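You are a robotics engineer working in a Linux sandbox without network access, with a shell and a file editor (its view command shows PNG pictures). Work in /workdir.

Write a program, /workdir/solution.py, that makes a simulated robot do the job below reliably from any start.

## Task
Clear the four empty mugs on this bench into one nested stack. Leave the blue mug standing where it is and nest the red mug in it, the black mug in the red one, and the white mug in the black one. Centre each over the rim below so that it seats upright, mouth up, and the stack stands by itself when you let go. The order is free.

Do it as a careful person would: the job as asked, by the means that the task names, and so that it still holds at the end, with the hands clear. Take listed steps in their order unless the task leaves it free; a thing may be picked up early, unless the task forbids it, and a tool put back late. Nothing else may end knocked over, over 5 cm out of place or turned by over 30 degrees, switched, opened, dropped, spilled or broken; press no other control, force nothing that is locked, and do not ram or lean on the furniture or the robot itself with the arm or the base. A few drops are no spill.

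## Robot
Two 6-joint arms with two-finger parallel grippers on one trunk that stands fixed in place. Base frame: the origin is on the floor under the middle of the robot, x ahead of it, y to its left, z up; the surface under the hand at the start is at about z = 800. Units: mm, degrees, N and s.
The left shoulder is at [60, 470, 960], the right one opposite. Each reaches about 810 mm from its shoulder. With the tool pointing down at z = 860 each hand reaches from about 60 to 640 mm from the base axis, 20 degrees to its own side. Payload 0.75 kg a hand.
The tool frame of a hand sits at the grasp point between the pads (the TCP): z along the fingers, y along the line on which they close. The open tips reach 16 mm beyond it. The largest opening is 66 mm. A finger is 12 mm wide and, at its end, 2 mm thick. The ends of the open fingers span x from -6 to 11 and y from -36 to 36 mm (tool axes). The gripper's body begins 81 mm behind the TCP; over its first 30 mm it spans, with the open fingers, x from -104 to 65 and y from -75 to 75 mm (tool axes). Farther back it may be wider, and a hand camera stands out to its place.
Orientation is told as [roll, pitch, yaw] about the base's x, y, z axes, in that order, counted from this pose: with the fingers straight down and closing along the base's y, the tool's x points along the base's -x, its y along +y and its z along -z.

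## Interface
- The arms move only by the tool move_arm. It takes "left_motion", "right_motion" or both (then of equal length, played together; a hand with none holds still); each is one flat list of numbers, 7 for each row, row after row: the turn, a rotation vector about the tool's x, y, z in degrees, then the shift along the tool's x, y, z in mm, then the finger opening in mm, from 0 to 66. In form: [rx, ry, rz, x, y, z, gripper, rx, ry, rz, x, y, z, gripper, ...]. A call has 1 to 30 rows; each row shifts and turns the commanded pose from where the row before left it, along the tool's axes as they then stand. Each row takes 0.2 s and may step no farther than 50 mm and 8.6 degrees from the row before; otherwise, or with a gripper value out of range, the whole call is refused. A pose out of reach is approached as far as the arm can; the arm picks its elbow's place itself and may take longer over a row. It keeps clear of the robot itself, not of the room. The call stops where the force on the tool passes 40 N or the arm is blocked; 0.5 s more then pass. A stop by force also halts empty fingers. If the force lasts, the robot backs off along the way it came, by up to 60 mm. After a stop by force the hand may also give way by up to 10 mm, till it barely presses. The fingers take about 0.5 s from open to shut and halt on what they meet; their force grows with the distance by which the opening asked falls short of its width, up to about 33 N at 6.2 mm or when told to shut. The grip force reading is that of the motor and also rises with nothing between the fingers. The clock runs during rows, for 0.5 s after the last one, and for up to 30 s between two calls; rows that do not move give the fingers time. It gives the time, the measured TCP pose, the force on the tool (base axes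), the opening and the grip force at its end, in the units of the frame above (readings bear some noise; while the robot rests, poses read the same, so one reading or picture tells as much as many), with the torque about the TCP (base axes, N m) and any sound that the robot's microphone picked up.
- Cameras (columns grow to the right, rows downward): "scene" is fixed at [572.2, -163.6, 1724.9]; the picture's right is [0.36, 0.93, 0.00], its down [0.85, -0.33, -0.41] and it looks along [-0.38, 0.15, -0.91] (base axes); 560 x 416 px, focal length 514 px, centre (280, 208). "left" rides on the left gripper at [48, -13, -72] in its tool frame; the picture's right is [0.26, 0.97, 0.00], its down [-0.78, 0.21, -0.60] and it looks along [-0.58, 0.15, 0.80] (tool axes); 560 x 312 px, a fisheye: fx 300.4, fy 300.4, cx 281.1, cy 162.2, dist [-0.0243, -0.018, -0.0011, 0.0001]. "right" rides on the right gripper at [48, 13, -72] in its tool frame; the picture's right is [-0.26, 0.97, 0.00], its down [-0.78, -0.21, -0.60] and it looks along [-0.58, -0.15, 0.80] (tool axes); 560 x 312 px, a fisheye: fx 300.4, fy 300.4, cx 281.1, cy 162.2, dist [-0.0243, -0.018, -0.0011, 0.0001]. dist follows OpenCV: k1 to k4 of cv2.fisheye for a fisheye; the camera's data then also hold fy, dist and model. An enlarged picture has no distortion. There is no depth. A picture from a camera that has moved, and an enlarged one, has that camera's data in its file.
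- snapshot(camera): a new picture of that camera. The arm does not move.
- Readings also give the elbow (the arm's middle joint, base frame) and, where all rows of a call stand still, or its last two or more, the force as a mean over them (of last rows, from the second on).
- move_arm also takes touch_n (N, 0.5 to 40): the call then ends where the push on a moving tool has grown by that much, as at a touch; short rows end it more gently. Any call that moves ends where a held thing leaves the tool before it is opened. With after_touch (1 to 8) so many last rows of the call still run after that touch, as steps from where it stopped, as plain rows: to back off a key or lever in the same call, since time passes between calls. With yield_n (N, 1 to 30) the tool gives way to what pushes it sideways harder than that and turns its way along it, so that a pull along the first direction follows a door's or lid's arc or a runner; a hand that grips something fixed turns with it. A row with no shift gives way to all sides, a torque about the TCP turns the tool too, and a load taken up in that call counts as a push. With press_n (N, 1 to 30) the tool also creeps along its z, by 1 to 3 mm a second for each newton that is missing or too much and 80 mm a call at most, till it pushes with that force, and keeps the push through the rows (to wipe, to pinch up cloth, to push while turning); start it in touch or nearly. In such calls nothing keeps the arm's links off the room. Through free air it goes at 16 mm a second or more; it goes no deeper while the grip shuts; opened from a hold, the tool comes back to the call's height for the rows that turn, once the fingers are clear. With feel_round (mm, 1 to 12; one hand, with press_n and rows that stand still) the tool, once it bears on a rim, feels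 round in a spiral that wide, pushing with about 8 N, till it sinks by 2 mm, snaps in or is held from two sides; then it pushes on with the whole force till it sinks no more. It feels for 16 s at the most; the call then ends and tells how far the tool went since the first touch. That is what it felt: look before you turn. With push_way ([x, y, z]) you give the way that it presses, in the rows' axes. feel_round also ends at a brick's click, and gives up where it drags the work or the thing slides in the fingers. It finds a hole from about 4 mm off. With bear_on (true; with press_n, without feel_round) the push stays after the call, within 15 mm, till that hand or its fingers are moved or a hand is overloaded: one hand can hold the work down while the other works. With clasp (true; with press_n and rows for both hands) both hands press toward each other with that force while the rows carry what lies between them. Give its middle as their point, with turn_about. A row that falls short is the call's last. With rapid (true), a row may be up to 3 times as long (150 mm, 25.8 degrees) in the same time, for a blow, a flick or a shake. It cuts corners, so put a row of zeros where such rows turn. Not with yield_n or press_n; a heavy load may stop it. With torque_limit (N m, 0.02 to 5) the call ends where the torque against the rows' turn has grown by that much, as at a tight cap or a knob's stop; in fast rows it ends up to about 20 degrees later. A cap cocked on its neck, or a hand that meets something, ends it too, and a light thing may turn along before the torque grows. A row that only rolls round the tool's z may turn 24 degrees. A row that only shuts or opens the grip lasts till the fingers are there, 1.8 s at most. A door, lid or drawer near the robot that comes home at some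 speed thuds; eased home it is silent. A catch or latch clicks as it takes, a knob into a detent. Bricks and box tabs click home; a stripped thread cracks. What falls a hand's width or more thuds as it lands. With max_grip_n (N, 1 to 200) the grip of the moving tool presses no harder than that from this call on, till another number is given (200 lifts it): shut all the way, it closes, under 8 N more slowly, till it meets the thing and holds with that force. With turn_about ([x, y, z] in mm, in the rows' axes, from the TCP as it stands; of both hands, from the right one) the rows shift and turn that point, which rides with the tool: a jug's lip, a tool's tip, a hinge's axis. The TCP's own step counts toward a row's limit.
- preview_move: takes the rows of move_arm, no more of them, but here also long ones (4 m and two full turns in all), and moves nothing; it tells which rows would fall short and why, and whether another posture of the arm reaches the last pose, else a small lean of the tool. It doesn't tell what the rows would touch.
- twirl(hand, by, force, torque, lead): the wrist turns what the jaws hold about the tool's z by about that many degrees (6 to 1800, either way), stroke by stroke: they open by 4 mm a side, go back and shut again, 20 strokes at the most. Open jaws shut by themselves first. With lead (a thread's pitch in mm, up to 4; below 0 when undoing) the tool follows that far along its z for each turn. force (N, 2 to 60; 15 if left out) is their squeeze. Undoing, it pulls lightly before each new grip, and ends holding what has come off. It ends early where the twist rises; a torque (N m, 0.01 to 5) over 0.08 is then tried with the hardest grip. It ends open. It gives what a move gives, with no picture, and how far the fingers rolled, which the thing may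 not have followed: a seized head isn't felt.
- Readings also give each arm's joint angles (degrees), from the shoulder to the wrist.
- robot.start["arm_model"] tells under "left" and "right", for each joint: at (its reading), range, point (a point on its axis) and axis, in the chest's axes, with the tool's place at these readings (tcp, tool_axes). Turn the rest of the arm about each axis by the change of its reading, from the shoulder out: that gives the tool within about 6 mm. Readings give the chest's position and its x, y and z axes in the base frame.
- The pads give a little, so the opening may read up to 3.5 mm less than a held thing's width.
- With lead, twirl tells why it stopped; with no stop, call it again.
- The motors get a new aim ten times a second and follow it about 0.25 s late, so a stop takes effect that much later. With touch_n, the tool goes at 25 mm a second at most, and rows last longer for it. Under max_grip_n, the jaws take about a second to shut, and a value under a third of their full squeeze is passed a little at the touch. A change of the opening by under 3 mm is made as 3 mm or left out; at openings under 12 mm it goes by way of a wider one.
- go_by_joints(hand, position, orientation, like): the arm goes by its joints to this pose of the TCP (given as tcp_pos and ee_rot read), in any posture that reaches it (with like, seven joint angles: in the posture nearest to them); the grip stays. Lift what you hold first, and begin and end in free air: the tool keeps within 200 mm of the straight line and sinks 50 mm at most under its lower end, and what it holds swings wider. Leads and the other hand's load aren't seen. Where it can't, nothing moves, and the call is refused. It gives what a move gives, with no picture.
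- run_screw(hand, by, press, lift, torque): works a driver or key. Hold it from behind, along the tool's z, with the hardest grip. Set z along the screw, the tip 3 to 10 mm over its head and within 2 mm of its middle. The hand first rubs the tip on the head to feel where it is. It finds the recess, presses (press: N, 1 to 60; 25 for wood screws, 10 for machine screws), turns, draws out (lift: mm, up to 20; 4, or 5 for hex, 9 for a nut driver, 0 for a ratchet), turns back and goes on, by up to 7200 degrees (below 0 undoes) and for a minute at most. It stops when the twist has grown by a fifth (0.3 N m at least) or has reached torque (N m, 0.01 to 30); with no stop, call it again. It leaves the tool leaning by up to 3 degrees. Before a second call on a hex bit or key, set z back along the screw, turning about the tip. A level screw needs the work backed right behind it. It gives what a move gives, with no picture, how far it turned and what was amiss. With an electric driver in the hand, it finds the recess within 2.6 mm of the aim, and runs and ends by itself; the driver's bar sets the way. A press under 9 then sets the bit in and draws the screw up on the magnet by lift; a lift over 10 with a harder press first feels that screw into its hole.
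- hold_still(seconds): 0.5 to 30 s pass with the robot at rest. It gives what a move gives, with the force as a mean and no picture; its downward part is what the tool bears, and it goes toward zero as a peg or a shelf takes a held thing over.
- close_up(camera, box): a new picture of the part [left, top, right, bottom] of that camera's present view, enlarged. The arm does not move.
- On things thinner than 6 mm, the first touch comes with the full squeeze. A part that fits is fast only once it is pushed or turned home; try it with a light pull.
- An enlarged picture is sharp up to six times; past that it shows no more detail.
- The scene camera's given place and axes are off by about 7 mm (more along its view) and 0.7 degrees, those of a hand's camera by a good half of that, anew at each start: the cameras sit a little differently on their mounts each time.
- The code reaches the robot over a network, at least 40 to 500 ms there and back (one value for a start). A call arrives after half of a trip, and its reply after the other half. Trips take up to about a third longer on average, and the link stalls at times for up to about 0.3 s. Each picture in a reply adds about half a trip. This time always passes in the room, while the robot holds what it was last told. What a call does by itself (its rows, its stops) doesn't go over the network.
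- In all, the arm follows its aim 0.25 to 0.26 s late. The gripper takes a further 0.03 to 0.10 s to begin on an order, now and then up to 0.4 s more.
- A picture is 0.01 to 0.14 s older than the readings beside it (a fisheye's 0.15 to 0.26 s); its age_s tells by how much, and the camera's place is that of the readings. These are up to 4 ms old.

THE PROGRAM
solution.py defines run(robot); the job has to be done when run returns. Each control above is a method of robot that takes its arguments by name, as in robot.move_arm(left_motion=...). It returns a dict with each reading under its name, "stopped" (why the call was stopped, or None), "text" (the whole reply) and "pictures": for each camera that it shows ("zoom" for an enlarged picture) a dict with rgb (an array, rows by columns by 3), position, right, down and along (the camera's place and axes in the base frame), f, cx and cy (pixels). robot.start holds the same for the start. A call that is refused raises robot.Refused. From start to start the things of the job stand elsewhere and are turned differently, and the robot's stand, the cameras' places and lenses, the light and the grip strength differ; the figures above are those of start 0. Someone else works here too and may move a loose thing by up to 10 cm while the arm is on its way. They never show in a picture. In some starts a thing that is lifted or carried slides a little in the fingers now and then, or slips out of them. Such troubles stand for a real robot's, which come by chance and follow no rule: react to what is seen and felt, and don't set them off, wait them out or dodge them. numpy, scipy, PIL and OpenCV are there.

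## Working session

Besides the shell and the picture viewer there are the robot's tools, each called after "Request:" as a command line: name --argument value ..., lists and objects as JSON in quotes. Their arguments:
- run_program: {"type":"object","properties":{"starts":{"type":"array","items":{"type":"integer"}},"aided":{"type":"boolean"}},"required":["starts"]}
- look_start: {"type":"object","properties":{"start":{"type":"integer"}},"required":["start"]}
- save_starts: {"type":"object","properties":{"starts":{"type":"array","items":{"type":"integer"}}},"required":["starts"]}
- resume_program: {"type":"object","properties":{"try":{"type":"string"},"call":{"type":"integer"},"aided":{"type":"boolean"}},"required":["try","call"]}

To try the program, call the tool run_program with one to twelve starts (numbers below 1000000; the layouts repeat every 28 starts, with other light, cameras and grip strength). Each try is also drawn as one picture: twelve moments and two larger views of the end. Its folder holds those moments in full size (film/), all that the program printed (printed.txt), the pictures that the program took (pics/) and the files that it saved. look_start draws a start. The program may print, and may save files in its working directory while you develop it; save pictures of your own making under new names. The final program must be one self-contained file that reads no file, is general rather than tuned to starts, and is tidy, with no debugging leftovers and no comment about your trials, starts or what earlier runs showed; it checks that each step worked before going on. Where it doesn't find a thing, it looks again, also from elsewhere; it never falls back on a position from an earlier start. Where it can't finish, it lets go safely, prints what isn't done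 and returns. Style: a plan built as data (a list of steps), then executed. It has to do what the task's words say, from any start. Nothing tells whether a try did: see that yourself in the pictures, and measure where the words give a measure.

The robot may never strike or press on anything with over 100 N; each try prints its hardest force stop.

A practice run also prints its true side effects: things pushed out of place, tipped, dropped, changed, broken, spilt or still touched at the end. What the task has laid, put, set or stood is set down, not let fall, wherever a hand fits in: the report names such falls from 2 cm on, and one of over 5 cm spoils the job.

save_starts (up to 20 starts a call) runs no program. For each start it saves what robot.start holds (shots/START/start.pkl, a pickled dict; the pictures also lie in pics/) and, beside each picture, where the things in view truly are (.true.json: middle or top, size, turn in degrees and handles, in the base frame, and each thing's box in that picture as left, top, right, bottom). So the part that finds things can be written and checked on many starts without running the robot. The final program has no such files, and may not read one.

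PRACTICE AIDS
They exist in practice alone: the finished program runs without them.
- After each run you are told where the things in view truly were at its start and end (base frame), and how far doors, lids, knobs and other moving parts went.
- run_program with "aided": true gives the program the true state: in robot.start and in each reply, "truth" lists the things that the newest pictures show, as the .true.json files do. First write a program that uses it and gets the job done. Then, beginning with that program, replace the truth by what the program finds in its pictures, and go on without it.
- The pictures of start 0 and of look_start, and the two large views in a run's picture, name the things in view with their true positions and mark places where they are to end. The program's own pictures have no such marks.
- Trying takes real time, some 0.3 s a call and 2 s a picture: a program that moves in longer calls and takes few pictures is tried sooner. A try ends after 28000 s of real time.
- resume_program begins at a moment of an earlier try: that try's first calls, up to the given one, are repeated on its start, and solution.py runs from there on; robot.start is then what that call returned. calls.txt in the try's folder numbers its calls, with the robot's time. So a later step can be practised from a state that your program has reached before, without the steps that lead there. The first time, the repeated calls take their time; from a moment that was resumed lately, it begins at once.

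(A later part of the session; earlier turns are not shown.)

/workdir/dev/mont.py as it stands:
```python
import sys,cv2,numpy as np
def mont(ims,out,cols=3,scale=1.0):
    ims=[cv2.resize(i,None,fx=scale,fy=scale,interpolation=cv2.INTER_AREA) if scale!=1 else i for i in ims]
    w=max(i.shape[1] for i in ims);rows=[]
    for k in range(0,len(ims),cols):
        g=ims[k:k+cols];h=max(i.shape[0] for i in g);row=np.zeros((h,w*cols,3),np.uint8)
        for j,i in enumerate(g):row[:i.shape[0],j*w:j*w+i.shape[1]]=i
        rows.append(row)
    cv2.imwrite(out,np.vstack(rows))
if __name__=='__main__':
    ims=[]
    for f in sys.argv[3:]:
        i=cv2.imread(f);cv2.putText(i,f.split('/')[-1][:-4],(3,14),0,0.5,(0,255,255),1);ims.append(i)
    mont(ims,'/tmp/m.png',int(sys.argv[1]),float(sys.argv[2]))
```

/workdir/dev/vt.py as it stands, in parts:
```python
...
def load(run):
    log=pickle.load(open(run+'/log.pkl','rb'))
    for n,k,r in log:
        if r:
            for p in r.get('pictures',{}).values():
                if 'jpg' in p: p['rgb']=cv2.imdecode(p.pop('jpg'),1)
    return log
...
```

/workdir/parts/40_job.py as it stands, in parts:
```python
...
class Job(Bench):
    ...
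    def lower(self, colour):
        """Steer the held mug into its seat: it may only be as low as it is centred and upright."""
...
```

```bash
cd /workdir; cat parts/40_job.py; cat dev/hook.py dev/plantest.py dev/build.sh
```

```text
# ---------------------------------------------------------------- the job

PINCHED = (2.0, 16.0)                           # finger opening with a mug's wall in between
LOOSE = 16.0                                    # the fingers are off the wall but still round it
RELEASED = 30.0
GOOD_TILT = 2.0                                 # a nested mug that leans more is seated anew
ROUNDS = 12

# The steps that take a mug into the stack, and those that stand it on a free spot of the bench.
NEST = ("choose_nesting", "reach", "lift", "carry", "watch", "seat", "withdraw", "inspect", "review")
SHIFT = ("choose_spot", "reach", "lift", "carry", "set_down", "withdraw", "review")


class Job(Bench):
    """The plan and its steps; each step checks its own outcome."""

    def __init__(self, robot):
        super().__init__(robot)
        self.failed = []                        # grasps that came to nothing
        self.transfer = self.held = None        # the transfer under way and the mug in the fingers
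        self.watch_view = None                  # the watching hand's picture, ...
        self.base = self.top = None             # ... the lower and upper rim as it sees them, ...
        self.upright = None                     # ... and the turn that takes its slant out

    def plan(self):
        """All that is left to do, as a list of (step, colour)."""
        left = ORDER[self.nested():]
        astray = [colour for colour in left
                  if self.mugs[colour].storey or self.mugs[colour].tilt > FALLEN]
        astray.sort(key=lambda colour: -self.mugs[colour].storey)
        steps = [(step, colour) for colour in astray for step in SHIFT]
        for colour in left:
            if colour != ORDER[0]:
                direct = astray or self.nesting(colour, self.mugs[colour], watched=True)
                steps += [(step, colour) for step in (NEST if direct else SHIFT + NEST)]
        return steps

    # ------------------------------------------------------------ helpers

    @property
    def holder(self):
        return self.transfer.grasp.arm

    @property
    def watcher(self):
        return self.other(self.holder)

    def nesting(self, colour, mug, watched):
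        """The transfer that nests a mug when its turn has come, or None."""
        storey, stack = ORDER.index(colour), []
        for k, name in enumerate(ORDER[:storey + 1]):
            if k < max(self.nested(), 1):
                stack.append(self.mugs[name])
            else:
                below = stack[-1].rim
                rim = Rim(below.centre + PITCH * unit(below.axis + UP), UP)
                stack.append(Mug(rim, self.mugs[name].handle))
        others = stack[:-1] + [self.mugs[name] for name in ORDER[storey + 1:]]
        return plan_transfer(self.arms, mug, others, stack[-1].rim, self.failed, watched)

    def sight(self, arm, view, guess, colour, spread, tilt=10.0):
        """Measure a rim near a guess in an enlarged picture of a hand's camera."""
        zoom = close_up(self.robot, arm.side, view, guess.centre, MUG_RADIUS + spread + 12)
        rim = find_rim(zoom, guess, colour, spread, tilt)
        if rim is None:
            raise Setback(f"the {colour} mug is not where it should be")
        return rim

    def check_hold(self, colour):
        if not PINCHED[0] < self.holder.width < PINCHED[1]:
            raise Setback(f"the {colour} mug is not in the fingers")

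    def misfit(self, colour, spread, tilt):
        """Look at the upper mug: offset of its foot from the seat, and its axis."""
        self.top = self.sight(self.watcher, self.watch_view, self.top, colour, spread, tilt)
        offset = self.upright @ (self.top.foot - self.base.centre + SEAT_DEPTH * self.base.axis)
        DBG("seat", self, offset, self.upright @ self.top.axis, self.top)
        return offset, self.upright @ self.top.axis

    # ------------------------------------------------------------ steps

    def choose_nesting(self, colour):
        mug = self.mugs[colour]
        if self.nested() != ORDER.index(colour) or any(
                self.mugs[name].storey or self.mugs[name].tilt > FALLEN
                for name in ORDER[self.nested():]):
            raise Setback("the mugs no longer stand as planned")
        self.transfer = self.nesting(colour, mug, watched=True)
        if self.transfer is None:
            raise Setback(f"the {colour} mug has to stand elsewhere first")
        DBG("choose", self)

    def choose_spot(self, colour):
        """Choose a free spot on the bench from where the mug can be taken to the stack."""
        mug = self.mugs[colour]
        others = [other for other in self.mugs.values() if other is not mug]
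        options = []
        for spot in free_spots(self.arms, self.spots, others):
            shift = plan_transfer(self.arms, mug, others, spot, self.failed, watched=False)
            if shift:
                onward = colour != ORDER[0] and self.nesting(colour, shift.moved(mug), False)
                options.append((shift.cost + (onward.cost if onward else 50.0)
                                + np.linalg.norm(spot.centre - mug.rim.centre) / 100, shift))
        if not options:
            raise Setback(f"the {colour} mug is out of reach")
        self.transfer = min(options, key=lambda option: option[0])[1]
        DBG("choose", self)

    def reach(self, colour):
        """Bring the open fingers round the rim, steered by the hand's own camera."""
        arm, grasp, heading = self.holder, self.transfer.grasp, self.transfer.pick_heading
        rim, slant = self.mugs[colour].rim, np.eye(3)
        arm.opening = GRIP_OPENING
        self.go(arm, arm.solve(grasp.look_pose(rim, heading)))
        for spread in (35.0, 15.0, 15.0, 15.0):
            tcp = arm.pose.place
            guess = Rim(tcp + slant @ (rim.centre - tcp), slant @ rim.axis)
            seen = self.sight(arm, arm.look(), guess, colour, spread)
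            # Up to a limit, a rim that looks tilted tells how the hand is slanted.
            share = MOST_SLANT / max(angle_between(rim.axis, seen.axis), MOST_SLANT)
            slant = turn_onto(rim.axis, unit(rim.axis + share * (seen.axis - rim.axis)))
            rim = Rim(tcp + slant.T @ (seen.centre - tcp), slant.T @ seen.axis)
            wanted = grasp.look_pose(rim, heading)
            wanted.axes = slant @ wanted.axes
            DBG("approach", self, seen, rim.centre, wanted)
            if np.linalg.norm(wanted.place - tcp) < 6 and angle_between(
                    wanted.axes[:, 2], arm.pose.axes[:, 2]) < 2:
                break
            arm.glide(wanted)
        wanted = grasp.pose(rim, heading)
        wanted.axes = slant @ wanted.axes
        DBG("poised", self, arm.settle(wanted.shifted(POISE * rim.axis), near=2.0))
        left = arm.settle(wanted, near=2.0, blocked=12.0)
        DBG("down", self, left)
        if left > 6:
            raise Setback(f"the fingers did not get round the rim of the {colour} mug")

    def lift(self, colour):
        arm = self.holder
        arm.grip(0.0)
        DBG("shut", self)
        self.check_hold(colour)
        rim = Rim(self.transfer.grasp.held_centre(arm.pose), UP)
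        self.held = colour, replace(self.mugs.pop(colour), rim=rim)
        arm.load = self.transfer.grasp.load(self.held[1].handle - self.transfer.pick_heading)
        rise = CARRY + max(LEVELS[0] - rim.centre[2], 0.0)
        arm.settle(arm.pose.shifted(rise * UP), near=8.0)
        DBG("lifted", self)
        self.check_hold(colour)

    def watch(self, colour):
        """Point the free hand's camera at the stack and measure its top rim."""
        arm, below = self.watcher, ORDER[ORDER.index(colour) - 1]
        rim = self.mugs[below].rim
        self.go(arm, self.transfer.watch_posture)
        self.robot.hold_still(seconds=0.5)
        self.watch_view = arm.look()
        seen = self.sight(arm, self.watch_view, rim, below, 50.0)
        self.base = self.sight(arm, self.watch_view, seen, below, 10.0, 2.0)
        self.upright = turn_onto(self.base.axis, rim.axis)
        DBG("watch", self, seen)

    def carry(self, colour):
        arm, transfer = self.holder, self.transfer
        if transfer.watch_posture is None:
            over = transfer.grasp.pose(transfer.goal, transfer.goal_heading).shifted(CARRY * UP)
        else:
            over = transfer.grasp.wait_pose(transfer.goal, transfer.goal_heading)
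        self.go(arm, arm.solve(over), 25.0)
        DBG("carried", self, over)
        self.check_hold(colour)

    def lower(self, colour):
        """Steer the held mug into its seat: it may only be as low as it is centred and upright."""
        arm, height = self.holder, HOVER
        for _ in range(25):
            offset, axis = self.misfit(colour, 10.0, 5.0)
            gap = offset[2]
            error = np.linalg.norm(offset[:2]) + 0.7 * angle_between(axis, UP)
            if error < 3.5 and gap < (5.0 if height < 2 else 3.4):
                return
            if gap < SEAT_DEPTH:                # no pushing sideways against the lower rim
                height = 1.5 if error < 3.5 else 9.0
                shift, turn = (height - gap) * UP, np.eye(3)
            else:
                height = (25.0 if error > 8 else 13.0 if error > 3
                          else 7.5 if error > 1.5 or gap > 11 else 0.6)
                shift, turn = height * UP - offset, turn_onto(axis, UP)
            foot = self.transfer.grasp.held_centre(arm.pose) - MUG_HEIGHT * axis
            arm.glide(Pose(foot + shift + turn @ (arm.pose.place - foot), turn @ arm.pose.axes), 4.0)
            self.check_hold(colour)
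            up = self.upright.T @ turn @ axis
            self.top = Rim(self.top.foot + self.upright.T @ shift + MUG_HEIGHT * up, up)
        raise Setback(f"the {colour} mug does not go into its seat")

    def seat(self, colour):
        """Lower the mug and loosen the fingers; if it then leans, pinch it again and repeat."""
        arm, transfer, up = self.holder, self.transfer, self.upright.T @ UP
        arm.glide(transfer.grasp.pose(transfer.goal, transfer.goal_heading).shifted(HOVER * UP))
        self.top = Rim(self.base.centre + (PITCH + HOVER) * up, up)
        self.misfit(colour, 45.0, 15.0)
        for tries_left in (2, 1, 0):
            self.lower(colour)
            arm.grip(LOOSE)
            DBG("opened", self)
            if angle_between(self.misfit(colour, 10.0, 5.0)[1], UP) < GOOD_TILT or not tries_left:
                break
            arm.grip(0.0)
            self.check_hold(colour)
            arm.glide(arm.pose.shifted(12 * UP), 4.0)
        self.let_go()

    def set_down(self, colour):
        self.holder.settle(self.transfer.grasp.pose(self.transfer.goal, self.transfer.goal_heading),
                           near=4.0, blocked=15.0)
        self.check_hold(colour)
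        self.let_go()

    def let_go(self):
        """Open the fingers round a mug that stands at the transfer's goal."""
        (colour, mug), transfer = self.held, self.transfer
        self.holder.grip(RELEASED)
        self.holder.load, self.held = (), None
        self.mugs[colour] = transfer.moved(mug)

    def withdraw(self, colour):
        start = self.holder.pose
        self.holder.glide(start.shifted(LIFT * UP))
        if self.holder.pose.place[2] - start.place[2] < 0.6 * LIFT:
            raise Setback(f"the fingers did not come clear of the {colour} mug")

    def inspect(self, colour):
        """With the hand away, see how the mug stands."""
        offset, axis = self.misfit(colour, 25.0, 20.0)
        rim = self.mugs[colour].rim
        self.mugs[colour].rim = Rim(rim.centre + offset + MUG_HEIGHT * (axis - UP), axis)
        if angle_between(axis, UP) > MOST_TILT:
            raise Setback(f"the {colour} mug leans")

    def review(self, colour):
        """Look over the whole bench and see that the mug stands where it was put."""
        storey = self.mugs[colour].storey
        self.transfer, self.failed = None, []
        self.survey()
        if self.mugs[colour].storey != storey or self.mugs[colour].tilt > FALLEN:
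            raise Setback(f"the {colour} mug has not stayed where it was put")

    def recover(self):
        """After a setback: stand a held mug on the bench and get the hand clear of the mugs."""
        if self.transfer is None:
            return
        arm, transfer = self.holder, self.transfer
        if self.held and PINCHED[0] < arm.width < PINCHED[1]:
            colour, mug = self.held
            if transfer.watch_posture is not None:
                self.transfer = replace(transfer, goal=mug.rim, goal_heading=transfer.pick_heading,
                                        watch_posture=None)
            self.park(self.watcher)
            self.carry(colour)
            self.set_down(colour)
        else:
            arm.load, self.held = (), None
            arm.grip(RELEASED)
        self.failed.append(transfer.grasp)
        self.transfer = None
        arm.glide(arm.pose.shifted(LIFT * unit(UP - arm.pose.axes[:, 2])))


def run(robot):
    job = Job(robot)
    setbacks = []
    while len(setbacks) < ROUNDS and setbacks[-3:] != setbacks[-1:] * 3 or not setbacks:
        try:
            job.recover()
            job.survey()
            for step, colour in job.plan():
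                getattr(job, step)(colour)
            if job.nested() == len(ORDER):
                print("The four mugs stand in one stack.")
                return
            raise Setback("the stack has changed")
        except (Setback, robot.Refused) as setback:
            print(f"Setback: {setback}.")
            DBG("SETBACK", job, setback)
            setbacks.append(str(setback))
    try:
        job.recover()
        job.park(*job.arms)
    except (Setback, robot.Refused) as setback:
        print(f"The hands could not be cleared: {setback}.")
    print(f"Not done: the {' and the '.join(ORDER[max(job.nested(), 1):])} mug not nested.")


# ===== dev hook
import pickle as _pk, sys as _sys, builtins as _bi
np.set_printoptions(precision=1,suppress=True,linewidth=200)
class _Rec:
    def __init__(s,robot):
        s._r=robot;s.start=robot.start;s.Refused=robot.Refused;s.log=[('start',{},robot.start)];s.truth=robot.start.get('truth');s.t=0;s.n=0;s.last=robot.start
    def note(s,tag,**kw): s.log.append(('note:'+tag,kw,None))
    def __getattr__(s,name):
        def call(**kw):
            r=getattr(s._r,name)(**kw);s.n+=1
            if r.get('truth'): s.truth=r['truth']
            if 'time_s' in r: s.t=r['time_s']
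            if 'left_ft_force' in r: s.last=r
            s.log.append((name,kw,{k:v for k,v in r.items()}));return r
        return call
    def mugs(s):
        return [(np.array(t['centre'])-19*level(t['yaw'])+[0,0,47.6],t['yaw'],t['tilt']) for t in (s.truth or []) if t['name']=='mug']
_out=open('dbg.txt','w')
def P(*a): _bi.print('%3d %5.1f'%(REC.n,REC.t),*a,file=_out,flush=True)
_prev=[set()]
def _tr():
    now=['(%d %d %d t%d)'%(*m[0],m[2]) for m in REC.mugs()];new=[x for x in now if x not in _prev[0]];_prev[0]=set(now)
    return ' T:'+' '.join(new) if new else ''
def DBG(tag,job,*a):
    REC.note(tag,**({'top':(a[2].centre,a[2].axis),'base':(job.base.centre,job.base.axis),'off':a[0],'axis':a[1]} if tag=='seat' else {}))
    h=job.holder if getattr(job,'transfer',None) else None
    st='' if h is None else 'tcp %s w%.1f F%s'%(h.pose.place,h.width,np.array(REC.last[h.side+'_ft_force']).round())
    if tag=='survey': P(tag,' '.join('%s %s h%d t%d'%(c,m.rim.centre.round().astype(int),m.handle,m.tilt) for c,m in a[0].items()),_tr())
    elif tag=='ring':
        if a[0]!='scene' or a[2].seen<.9: P(tag,a[0],a[1],a[2].centre,'%.2f'%a[2].seen)
    elif tag=='choose': t=job.transfer;P(tag,h.side,t.grasp.lean,t.grasp.side,t.pick_heading,t.goal_heading,'goal',t.goal.centre,'cost%.1f'%t.cost)
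    elif tag=='approach': P(tag,'seen%.2f'%a[0].seen,'skew',np.degrees(a[0].axis[:2]),'centre',a[1],'move',a[2].place-h.pose.place,_tr())
    elif tag=='watch': P(tag,'seen%.2f %.2f'%(a[0].seen,job.base.seen),a[0].centre,job.base.centre,np.degrees(a[0].axis[:2]),np.degrees(job.base.axis[:2]))
    elif tag=='seat': P(tag,'off',a[0],'tilt',np.degrees(a[1][:2]),'seen%.2f'%a[2].seen,st,_tr())
    elif tag=='carried': P(tag,'err',h.pose.place-a[0].place,st)
    else: P(tag,*a,st)
_run=run
def run(robot):
    global REC
    REC=_Rec(robot)
    try: _run(REC)
    finally:
        for n,k,r in REC.log:
            if r:
                for p in r.get('pictures',{}).values():
                    if 'rgb' in p: p['jpg']=cv2.imencode('.png',p.pop('rgb'))[1]
        _pk.dump(REC.log,open('log.pkl','wb'))
exec(open('/workdir/dev/t8.py').read().split('for s in map')[0])
from multiprocessing import Pool
def sim(job):
    o='';folds=[]
    for step,c in job.plan():
        if not step.startswith('choose'): continue
        getattr(job,step)(c);t=job.transfer;g=t.grasp;a=g.arm;m=job.mugs[c]
        o+=' | %s%s%d%+d c%.0f f%d/%d'%('' if step=='choose_nesting' else 'SHIFT%s '%t.goal.centre[:2].astype(int),g.arm.side[0],g.lean,g.side,t.cost,a.solve(g.pose(m.rim,t.pick_heading))[2],a.solve(g.pose(t.goal,t.goal_heading))[2])
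        job.out=o;a.opening=42;job.go(a,a.solve(g.look_pose(m.rim,t.pick_heading)))
        put(a,g.pose(m.rim,t.pick_heading).shifted((CARRY+max(LEVELS[0]-m.rim.centre[2],0))*UP));job.mugs.pop(c);a.opening=0;a.load=g.load(m.handle-t.pick_heading);a.width=5
        job.carry(c)
        if t.watch_posture is not None: job.go(job.watcher,t.watch_posture)
        a.load=();a.opening=30;put(a,g.pose(t.goal,t.goal_heading).shifted(LIFT*UP));job.mugs[c]=t.moved(m);job.park(*job.arms)
        if FALL: break
    return o
def one(s):
    global job,GAP,LOW
    st=pickle.load(open(f'/workdir/shots/{s%28}/start.pkl','rb'));job=Job(Fake(st));job.out=''
    T=truth_rims(json.load(open(f'/workdir/shots/{s%28}/pics/000_scene.true.json'))['things'])
    t0=time.time();GAP=[];LOW=[];job.park(*job.arms)
    job.mugs={c:Mug(Rim(t[0],UP),t[1]) for c,t in zip(C,T)};job.spots=[m.rim.centre for m in job.mugs.values()];pre=''
    if FALL:
        rng=np.random.default_rng(s);k=rng.integers(1,4)
        for i in range(1,k): job.mugs[ORDER[i]]=Mug(Rim(job.mugs['blue'].rim.centre+i*PITCH*UP,UP),rng.uniform(0,360))
        while True:
            m=Mug.resting(job.mugs[ORDER[k]].middle+rng.normal(0,55,3),rng.uniform(0,360),RESTS[rng.integers(1,4)])
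            if 260<m.middle[0]<540 and min(np.linalg.norm((m.middle-o.middle)[:2]) for c,o in job.mugs.items() if c!=ORDER[k])>105: break
        job.mugs[ORDER[k]]=m;pre='%s %s t%d az%d'%(ORDER[k],m.middle[:2].astype(int),m.tilt,azimuth_of(m.rim.axis))
    try: o=sim(job)
    except Setback as e: o=job.out+' !!!'+str(e)
    return '%d %s%s gap%s %.0fs'%(s,pre,o,np.min(GAP,0).round().astype(int),time.time()-t0)
FALL=sys.argv[1]=='fall'
with Pool(2) as P: print('\n'.join(P.map(one,range(int(sys.argv[2]),int(sys.argv[3])),1)))
#!/bin/bash
cd /workdir; cat parts/*.py dev/hook.py > solution.py; python3 -m py_compile solution.py
```

```bash
cd /workdir; dev/build.sh; nproc; time python3 dev/plantest.py fall 0 28
```

```text
2
0 white [ 325 -284] t90 az-141 | SHIFT[ 320 -240] r-55+1 c7 f144/105 gap[37 75] 3s
1 black [523   4] t90 az152 | SHIFT[460 120] l-55-1 c8 f86/96 gap[37 94] 4s
2 white [ 301 -109] t43 az67 | SHIFT[500  40] r-55+1 c11 f94/65 gap[21 99] 6s
3 white [ 270 -298] t90 az140 | SHIFT[ 280 -260] r-30-1 c4 f123/117 gap[34 99] 4s
4 white [ 420 -286] t90 az-71 | SHIFT[ 360 -100] r30+1 c4 f113/102 gap[33 99] 4s
5 white [ 376 -102] t90 az147 !!!the white mug is out of reach gap[99 81] 2s
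6 black [523  18] t90 az-53 | SHIFT[300  20] r55+1 c12 f68/88 gap[35 84] 5s
7 white [ 387 -160] t90 az1 | SHIFT[460   0] r55+1 c16 f73/60 gap[11 99] 5s
8 white [ 270 -377] t43 az157 | SHIFT[ 280 -260] r-30-1 c3 f136/114 gap[34 85] 4s
9 black [485 -40] t90 az157 | SHIFT[440 -60] l-55-1 c10 f86/69 gap[ 9 85] 5s
10 white [ 402 -155] t90 az-111 | SHIFT[440   0] r30-1 c5 f122/76 gap[33 80] 5s
11 red [501 389] t43 az53 | SHIFT[420 320] l30-1 c3 f97/103 gap[33 99] 3s
12 black [497  -3] t43 az82 | SHIFT[440  80] l30-1 c4 f69/89 gap[33 61] 4s
13 white [ 283 -229] t90 az103 | SHIFT[ 280 -180] r-55+1 c7 f118/120 gap[37 59] 4s
14 red [359 149] t90 az-129 | SHIFT[360 120] l-45-1 c6 f110/101 gap[35 99] 4s
15 white [ 372 -186] t90 az-101 | SHIFT[ 420 -200] r-30+1 c4 f124/92 gap[34 99] 4s
16 black [529  98] t90 az7 !!!the black mug is out of reach gap[99 54] 2s
17 white [ 312 -330] t90 az-139 | SHIFT[ 380 -220] r-55+1 c7 f144/102 gap[34 65] 5s
18 white [ 402 -154] t90 az112 !!!the white mug is out of reach gap[99 99] 1s
19 black [487 -30] t90 az-101 !!!the black mug is out of reach gap[99 99] 2s
20 white [ 399 -230] t43 az35 | SHIFT[ 420 -200] r30-1 c3 f80/97 gap[33 99] 5s
21 red [532 117] t90 az-132 !!!the red mug is out of reach gap[99 35] 1s
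22 white [ 412 -214] t90 az-53 | SHIFT[ 440 -220] r45-1 c5 f94/99 gap[34 97] 5s
23 red [338 245] t90 az-124 | SHIFT[320 180] l30+1 c4 f113/103 gap[33 99] 3s
24 black [337  57] t43 az-154 | SHIFT[320 100] l-30-1 c5 f110/96 gap[18 99] 3s
25 black [ 451 -147] t43 az69 | SHIFT[ 460 -120] r55-1 c7 f76/95 gap[31 57] 5s
26 white [ 468 -297] t90 az-131 | SHIFT[ 400 -320] r-30+1 c4 f129/97 gap[34 99] 4s
27 red [352 342] t90 az-24 | SHIFT[320 280] l55+1 c8 f89/113 gap[35 99] 3s
real	0m54.886s
user	1m34.779s
sys	0m8.797s
```

Request:
run_program --starts '[2,15,16]' --aided true

```text
start 2: the program ran to its end; ended at 225 s after 133 calls; force stops 0; side effects: mug2 tipped; picture: runs/016_start2/film.png
truly, at the start (base frame, mm): mug middle [359.0, 204.0, 847.0], turned -30.0 degrees; mug middle [379.0, 30.0, 847.0], turned 17.0 degrees; mug middle [523.0, 24.0, 847.0], turned 92.0 degrees; mug middle [453.0, -200.0, 847.0], turned 26.0 degrees; blue second plug middle [602.0, 208.0, 807.0], turned 0.0 degrees; blue first plug middle [677.0, 218.0, 807.0], turned 0.0 degrees; blue patch lead middle [640.0, 63.0, 804.0]; rehearsal cassette middle [607.0, -150.0, 805.0], turned -89.0 degrees; microphone lead middle [639.0, 431.0, 805.0]
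truly, at the end (base frame, mm): mug middle [351.0, 10.0, 939.0], turned -127.0 degrees; mug middle [379.0, 30.0, 847.0], turned 17.0 degrees; mug middle [363.0, 39.0, 1032.0], turned 87.0 degrees; mug middle [459.0, -133.0, 831.0], turned 42.0 degrees
truly, parts that move: session bench purple drawer slides from 0 (shut) to 340 (open) mm: 0 at the start, 0 to 0 on the way, 0 at the end; session bench black drawer slides from 0 (shut) to 340 (open) mm: 0 at the start, 0 to 0 on the way, 0 at the end; lead tester power switch turns from 0 (shut) to 50 (open) degrees: -0 at the start, -0 to -0 on the way, -0 at the end; lead tester test button slides from 0 (shut) to 3 (open) mm: -0 at the start, -0 to -0 on the way, -0 at the end; session bench grey drawer slides from 0 (shut) to 340 (open) mm: 0 at the start, 0 to 0 on the way, 0 at the end; television remote mute button slides from 0 (shut) to 3 (open) mm: -0 at the start, -0 to -0 on the way, -0 at the end
Setback: the white mug is not where it should be.
Setback: the white mug is out of reach.
Setback: the white mug is out of reach.
Setback: the white mug is out of reach.
Not done: the white mug not nested.

start 15: the program ran to its end; ended at 345 s after 202 calls; force stops 0; side effects: none; picture: runs/016_start15/film.png
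truly, at the start (base frame, mm): mug middle [440.0, 143.0, 847.0], turned 145.0 degrees; mug middle [368.0, -32.0, 847.0], turned -115.0 degrees; mug middle [518.0, -37.0, 847.0], turned -99.0 degrees; mug middle [443.0, -208.0, 847.0], turned 1.0 degrees; blue second plug middle [602.0, 158.0, 807.0], turned 0.0 degrees; rehearsal cassette middle [607.0, -200.0, 805.0], turned -89.0 degrees
truly, at the end (base frame, mm): mug middle [357.0, -14.0, 938.0], turned 171.0 degrees; mug middle [368.0, -34.0, 847.0], turned -113.0 degrees; mug middle [367.0, -36.0, 1029.0], turned -103.0 degrees; mug middle [482.0, -169.0, 847.0], turned -6.0 degrees
truly, parts that move: session bench purple drawer slides from 0 (shut) to 340 (open) mm: 0 at the start, 0 to 0 on the way, 0 at the end; session bench black drawer slides from 0 (shut) to 340 (open) mm: 0 at the start, 0 to 0 on the way, 0 at the end; lead tester test button slides from 0 (shut) to 3 (open) mm: -0 at the start, -0 to -0 on the way, -0 at the end; lead tester power switch turns from 0 (shut) to 50 (open) degrees: -0 at the start, -0 to -0 on the way, -0 at the end; television remote mute button slides from 0 (shut) to 3 (open) mm: -0 at the start, -0 to -0 on the way, -0 at the end; session bench grey drawer slides from 0 (shut) to 340 (open) mm: 0 at the start, 0 to 0 on the way, 0 at the end; cassette record key slides from 0 (shut) to 3 (open) mm: -0 at the start, -0 to -0 on the way, -0 at the end
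Setback: the white mug is not where it should be.
Setback: the white mug is not where it should be.
Setback: the white mug is not where it should be.
Not done: the white mug not nested.

start 16: the program ran to its end; ended at 274 s after 165 calls; force stops 0; side effects: none; picture: runs/016_start16/film.png
truly, at the start (base frame, mm): mug middle [318.0, 206.0, 847.0], turned -120.0 degrees; mug middle [404.0, -134.0, 847.0], turned 13.0 degrees; mug middle [453.0, 44.0, 847.0], turned 174.0 degrees; mug middle [408.0, -373.0, 847.0], turned -27.0 degrees; blue second plug middle [552.0, 108.0, 807.0], turned 0.0 degrees
truly, at the end (base frame, mm): mug middle [405.0, -135.0, 939.0], turned 10.0 degrees; mug middle [404.0, -134.0, 847.0], turned 13.0 degrees; mug middle [370.0, -138.0, 1030.0], turned -180.0 degrees; mug middle [387.0, -120.0, 1121.0], turned 88.0 degrees; red foam windscreen middle [552.0, -525.0, 835.0]; green preamp end plug middle [537.0, 502.0, 810.0], turned 0.0 degrees; old drive middle [607.0, -410.0, 873.0], turned -90.0 degrees
truly, parts that move: session bench black drawer slides from 0 (shut) to 340 (open) mm: 0 at the start, 0 to 0 on the way, 0 at the end; session bench purple drawer slides from 0 (shut) to 340 (open) mm: 0 at the start, 0 to 0 on the way, 0 at the end; lead tester test button slides from 0 (shut) to 3 (open) mm: -0 at the start, -0 to -0 on the way, -0 at the end; lead tester power switch turns from 0 (shut) to 50 (open) degrees: -0 at the start, -0 to -0 on the way, -0 at the end; session bench grey drawer slides from 0 (shut) to 340 (open) mm: 0 at the start, 0 to 0 on the way, 0 at the end; television remote mute button slides from 0 (shut) to 3 (open) mm: -0 at the start, -0 to -0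 on the way, -0 at the end
Setback: the left arm fell short.
The four mugs stand in one stack.
```

```bash
cd /workdir; grep -v "seat \|approach" runs/016_start2/dbg.txt | cut -c1-220 | tail -30; echo; tail -42 runs/016_start15/dbg.txt | cut -c1-200
```

```text
 56  93.8 down 4.2396828529669195 tcp [553.1 -19.5 883.7] w42.0 F[ 6.  6. -7.]
 57  95.5 shut tcp [552.4 -17.8 886.6] w7.6 F[-5. -6. -4.]
 58  97.2 lifted tcp [553.1 -19.2 916. ] w5.0 F[ -0.  -1. -10.]
 59 102.7 carried err [-1.3 -3.9 -1.5] tcp [ 353.5  -68.7 1107.5] w4.4 F[11. 17.  5.]
 65 112.2 watch seen0.90 0.88 [360.6  34.9 989.2] [360.7  34.9 988.7] [ 1.7 -0.7] [ 1.6 -0.8]
 75 124.4 opened tcp [ 384.5   -8.3 1091.7] w15.5 F[12. 18.  7.]
 86 142.1 rest [342.6  -2.7 847.5] 0.0 0.0 0.5244733095169067 
 87 142.1 rest [526.3  58.8 860. ] 43.0 13.0 0.22019588947296143 
 87 142.1 survey black [ 360    9 1076] h100 t0 white [ 430 -228  895] h26 t0 
 87 142.1 choose right 45.0 -1 -40.0 40.0 goal [ 359.8    9.9 1166.5] cost9.4
 94 154.9 poised 1.4639597431962106 tcp [ 418.  -244.   913.6] w42.0 F[-0.  2.  7.]
 98 160.1 down 2.9961280449370746 tcp [ 419.7 -243.8  877.7] w41.4 F[ 1.  5. 15.]
 99 161.8 shut tcp [ 419.8 -244.6  877.7] w12.6 F[-0.  0. 15.]
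101 165.0 lifted tcp [ 420.9 -245.3  915.3] w7.0 F[  1.  -0. -14.]
102 171.1 carried err [  3.2   1.9 -11.8] tcp [ 358.2  -60.8 1187.7] w5.0 F[ -9. -15. -14.]
107 178.6 watch seen0.78 0.79 [ 354.2   28.  1088.4] [ 354.2   28.  1088.3] [1.5 0.3] [1.5 0.4]
112 186.7 SETBACK the white mug is not where it should be tcp [ 376.1  -30.4 1164.5] w4.6 F[ 1. -2. -1.]
114 200.4 carried err [-3.8  1.5 -0.1] tcp [ 416.3 -243.4  909.8] w4.1 F[1. 3. 4.]
124 214.4 rest [305.4 -23.9 847.5] 0.0 0.0 0.40870872139930725 
125 214.4 rest [ 440. -165.  839.] 90.0 131.0 0.8180881142616272 
125 214.4 survey black [ 357    1 1076] h86 t0 white [ 409 -129  839] h66 t90  T:(362 25 986 t1) (362 20 1079 t6) (444 -145 878 t89)
125 214.4 SETBACK the white mug is out of reach 
128 214.4 rest [305.4 -23.9 847.5] 0.0 0.0 0.41033148765563965 
129 214.4 rest [ 440. -165.  839.] 90.0 131.0 0.8189201354980469 
129 214.4 survey black [ 357    1 1076] h86 t0 white [ 409 -129  839] h66 t90 
129 214.4 SETBACK the white mug is out of reach 
132 214.4 rest [305.4 -23.9 847.5] 0.0 0.0 0.4096073508262634 
133 214.4 rest [ 440. -165.  839.] 90.0 131.0 0.8183183073997498 
133 214.4 survey black [ 357    1 1076] h86 t0 white [ 409 -129  839] h66 t90 
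133 214.4 SETBACK the white mug is out of reach 

 98 146.3 seat off [19.3 29.1 29.1] tilt [ -9.4 -13.9] seen0.82 tcp [ 411.9  -24.5 1093.6] w6.4 F[-13. -16. -13.]  T:(384 4 1098 t17)
 99 146.3 seat off [19.6 29.3 29.3] tilt [ -9.5 -14.1] seen0.83 tcp [ 411.9  -24.5 1093.6] w6.4 F[-13. -16. -13.]  T:(384 4 1099 t17)
101 150.0 seat off [ 0.4  0.5 27.4] tilt [ 0.5 -0.7] seen0.81 tcp [ 405.8  -33.4 1094.2] w6.4 F[-16. -20. -16.]  T:(374 -14 1104 t1)
103 152.2 seat off [0.5 2.3 3.1] tilt [ 0.3 -0.2] seen0.81 tcp [ 406.3  -31.5 1070.2] w6.4 F[18. 21.  8.]  T:(376 -16 986 t1) (374 -13 1080 t2)
104 154.2 opened tcp [ 405.5  -31.9 1073.1] w16.3 F[11. 13.  2.]
105 154.2 seat off [-0.5  2.1  1.1] tilt [-0.2 -1.4] seen0.82 tcp [ 405.5  -31.9 1073.1] w16.3 F[11. 13.  2.]  T:(375 -16 985 t2) (373 -14 1077 t2)
108 158.6 seat off [-0.6  2.3  1. ] tilt [-0.2 -1.5] seen1.00 tcp [ 402.8  -33.8 1137.1] w30.4 F[-18. -21. -17.] 
115 172.2 rest [337.  -37.6 860. ] 43.0 -148.00000000000003 0.6030445694923401 
116 172.2 rest [548.9  15.2 839. ] 90.0 0.0 0.20103368163108826 
116 172.2 survey black [ 374  -11 1076] h258 t1 white [ 430 -203  895] h2 t0 
116 172.2 choose right 45.0 1 110.0 70.0 goal [ 374.1  -12.3 1166.5] cost8.8
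119 181.8 approach seen0.83 skew [-0.1 -2.2] centre [ 434.4 -216.3  896. ] move [  5.5 -14.5   4.7] 
122 184.0 approach seen0.93 skew [-0.3 -2.3] centre [ 435.2 -215.8  895.6] move [ 0.2  1.  -5.4] 
124 188.3 poised 1.8170833952422132 tcp [ 401.  -227.1  920.1] w41.9 F[3. 1. 4.]
128 193.5 down 2.6732710315518347 tcp [ 402.5 -225.1  885.7] w41.9 F[-11.  -4.  15.]
129 195.2 shut tcp [ 402.3 -224.3  885.7] w9.9 F[-6. -4. 16.]
131 198.3 lifted tcp [ 403.  -225.4  918.1] w8.6 F[ -0.   0. -13.]
132 204.2 carried err [ 0.4 -1.7  3.4] tcp [ 310.7  -45.4 1202.9] w4.5 F[13. 16. 10.]
138 215.2 watch seen0.92 0.96 [ 384.8    0.2 1070.1] [ 384.8    0.6 1070.7] [-1.5 -3.5] [-1.4 -3.4]
140 218.9 seat off [20.  41.6 37.5] tilt [ -9.5 -25. ] seen0.79 tcp [ 344.     6.  1184.5] w3.8 F[-13. -19. -19.]  T:(381 7 1199 t28)
141 218.9 seat off [19.9 42.3 38. ] tilt [ -9.5 -25.1] seen0.81 tcp [ 344.     6.  1184.5] w3.8 F[-13. -19. -19.] 
143 223.7 SETBACK the white mug is not where it should be tcp [ 319.1  -27.6 1157.4] w3.8 F[-12. -20. -18.]
146 240.6 carried err [2.7 1.7 0.6] tcp [ 405.1 -223.2  918.6] w3.8 F[-12.  -3.  -1.]
157 257.1 rest [ 422.7 -166.3  847.5] 0.0 0.0 0.7903652191162109 
157 257.1 survey black [ 372  -17 1076] h258 t1 white [ 423 -167  895] h8 t0  T:(375 -16 985 t3) (371 -17 1076 t4) (417 -171 894 t0)
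157 257.1 choose right 45.0 -1 0.0 40.0 goal [ 371.8  -17.8 1166.5] cost9.7
160 264.6 approach seen0.85 skew [1.3 0.6] centre [ 411.4 -180.7  888. ] move [-11.5 -17.4  -3.3] 
163 266.9 approach seen0.86 skew [1.5 0.5] centre [ 410.9 -180.7  888.1] move [ 1.5  4.3 -8.5] 
166 268.9 approach seen0.79 skew [1.5 0.6] centre [ 410.8 -180.8  888.5] move [-2.1  0.8 -0.1] 
167 271.9 poised 0.5985043893560296 tcp [ 412.7 -216.6  914. ] w41.9 F[-10.  -9.   3.]
171 277.3 down 3.1843668693221883 tcp [ 413.9 -214.5  878.9] w41.9 F[ 1.  7. 21.]
172 279.0 shut tcp [ 413.1 -214.2  878.8] w9.0 F[ 1.  2. 20.]
174 282.4 lifted tcp [ 413.8 -216.3  916.1] w8.3 F[ -0.  -1. -13.]
175 287.9 carried err [  2.1   2.2 -15.5] tcp [ 367.   -86.7 1184. ] w4.2 F[ -9. -14. -14.]
180 295.9 watch seen0.65 0.63 [ 364.7  -17.2 1075.9] [ 364.6  -17.1 1076. ] [-2.1 -6. ] [-2.1 -5.9]
182 299.3 SETBACK the white mug is not where it should be tcp [ 395.4  -43.1 1198.8] w3.8 F[-12. -18. -19.]
184 312.6 carried err [-2.3 -0.4 -3.9] tcp [ 410.5 -214.5  906.6] w3.8 F[2. 2. 4.]
195 326.9 rest [ 454.7 -188.2  860. ] 43.0 63.999999999999986 0.6000144481658936 
196 326.9 rest [ 468.9 -163.2  847.5] 0.0 0.0 0.777306318283081 
196 326.9 survey black [ 372  -17 1076] h258 t1 white [ 469 -159  895] h63 t43  T:(463 -167 894 t0)
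196 326.9 choose right 55.0 -1 60.0 90.0 goal [ 440. -160.  895.] cost4.8
199 336.1 SETBACK the white mug is not where it should be tcp [ 494.3 -181.   965.1] w41.6 F[-16. -11.  -3.]
```

```bash
cd /workdir; cat dev/pics.py; cat dev/vt.py; python3 - <<'E'
import pickle
for r in ('016_start2','016_start15'):
    L=pickle.load(open(f'runs/{r}/log.pkl','rb'))
    n=0
    for name,k,rep in L[1:]:
        if name.startswith('note'): continue
        n+=1
        if (r.endswith('2') and 99<=n<=120) or (r.endswith('15') and (138<=n<=150 or 179<=n<=190)):
            print(r[-2:],n,name,k.get('camera',''),rep.get('stopped'),rep.get('right_width'),rep.get('right_gripper_force'),list(rep.get('pictures',{})), [l for l in rep['text'].split('\n') if 'sound' in l.lower()][:1])
E
```

```text
# usage: pics.py size run:n run:n ... : montage of the picture taken at (or last before) call n
exec(open('/workdir/dev/vt.py').read())
S=int(sys.argv[1]);ims=[];logs={}
for a in sys.argv[2:]:
    run,n=a.split(':');n=int(n)
    if run not in logs: logs[run]=load('/workdir/runs/'+run)
    while not call(logs[run],n)[2].get('pictures'): n-=1
    im=np.ascontiguousarray(next(iter(call(logs[run],n)[2]['pictures'].values()))['rgb'][:,:,::-1]);k=S/max(im.shape[:2])
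    im=cv2.resize(im,None,fx=k,fy=k,interpolation=cv2.INTER_AREA);c=np.zeros((S,S,3),np.uint8);c[:im.shape[0],:im.shape[1]]=im[:S,:S]
    c=(255*(c/255.)**.75).astype(np.uint8);cv2.putText(c,'%s #%d'%(run,n),(3,14),0,.45,(0,255,0));ims.append(c)
W=min(len(ims),1400//S)
while len(ims)%W: ims.append(ims[0]*0)
cv2.imwrite('/tmp/m.png',np.vstack([np.hstack(ims[i:i+W]) for i in range(0,len(ims),W)]))
import sys,pickle,time,glob,json
sys.path.insert(0,'/workdir/dev')
exec(''.join(open(f).read() for f in sorted(glob.glob('/workdir/parts/*.py'))))
from mont import mont
np.set_printoptions(precision=2,suppress=True,linewidth=200)
def draw(view,rims,white=None,im=None,col=(0,255,0)):
    if im is None: im=np.ascontiguousarray(view.rgb[:,:,::-1].astype(np.uint8))
    for i,r in enumerate(rims):
        if r is None: continue
        p=view.project(sharp_edges(view,r.centre,r.axis,spokes(r.axis,48),bool(white and white[i]))[0])
        for x,y in p:
            if abs(x)<5000 and abs(y)<5000: cv2.circle(im,(int(x*16),int(y*16)),14,col,-1,cv2.LINE_AA,4)
    return im
def truth_rims(things):
    out=[]
    for t in things:
        if t['name']=='mug':
            out.append((np.array(t['centre'])-19*level(t['yaw'])+[0,0,47.6],t['yaw'],t['tilt']))
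    return out
def load(run):
    log=pickle.load(open(run+'/log.pkl','rb'))
    for n,k,r in log:
        if r:
            for p in r.get('pictures',{}).values():
                if 'jpg' in p: p['rgb']=cv2.imdecode(p.pop('jpg'),1)
    return log
def call(log,n):
    return [e for e in log[1:] if not e[0].startswith('note')][n-1]
def vw(log,n):
    p=call(log,n)[2]['pictures'];return View(next(iter(p.values())))
t2 99 move_arm  None 12.6 33.3 [] []
t2 100 move_arm  None 7.0 33.5 [] []
t2 101 move_arm  None 7.0 32.8 [] []
t2 102 move_arm  None 5.0 33.2 [] []
t2 103 move_arm  None 5.0 32.6 [] []
t2 104 hold_still  None 5.0 33.1 [] []
t2 105 snapshot left None None None ['left'] []
t2 106 close_up left None None None ['zoom'] []
t2 107 close_up left None None None ['zoom'] []
t2 108 move_arm  None 4.6 33.2 [] []
t2 109 close_up left None None None ['zoom'] []
t2 110 close_up left None None None ['zoom'] []
t2 111 move_arm  None 4.6 32.8 [] []
t2 112 close_up left None None None ['zoom'] []
t2 113 move_arm  None 4.4 33.0 [] []
t2 114 move_arm  None 4.1 33.2 [] []
t2 115 move_arm  None 4.1 33.3 [] []
t2 116 move_arm  None 4.3 32.9 [] []
t2 117 move_arm  None 4.4 32.8 [] []
t2 118 move_arm  None 4.0 33.0 [] []
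t2 119 move_arm  None 30.1 0.8 [] []
t2 120 move_arm  None 30.1 0.1 [] []
15 138 close_up left None None None ['zoom'] []
15 139 move_arm  None 3.8 32.7 [] []
15 140 close_up left None None None ['zoom'] []
15 141 close_up left None None None ['zoom'] []
15 142 move_arm  None 3.8 32.9 [] []
15 143 close_up left None None None ['zoom'] []
15 144 move_arm  None 3.8 32.2 [] []
15 145 move_arm  None 3.8 32.9 [] []
15 146 move_arm  None 3.8 33.2 [] []
15 147 move_arm  None 3.8 33.3 [] []
15 148 move_arm  None 3.8 33.0 [] []
15 149 move_arm  None 3.8 33.1 [] []
15 150 move_arm  None 3.8 32.9 [] []
15 179 close_up left None None None ['zoom'] []
15 180 close_up left None None None ['zoom'] []
15 181 move_arm  None 3.8 32.6 [] []
15 182 close_up left None None None ['zoom'] []
15 183 move_arm  None 3.8 33.2 [] []
15 184 move_arm  None 3.8 32.9 [] []
15 185 move_arm  None 3.5 33.3 [] []
15 186 move_arm  None 3.5 33.3 [] []
15 187 move_arm  None 3.5 33.3 [] []
15 188 move_arm  None 3.8 32.6 [] []
15 189 move_arm  None 29.8 0.3 [] []
15 190 move_arm  None 29.4 0.1 [] []
```

```bash
cd /workdir; python3 dev/pics.py 340 016_start2:105 016_start2:109 016_start2:110 016_start2:112 016_start15:136 016_start15:140 016_start15:141 016_start15:143 016_start15:178 016_start15:182 016_start15:193 016_start15:195
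```

```text
(no output)
```

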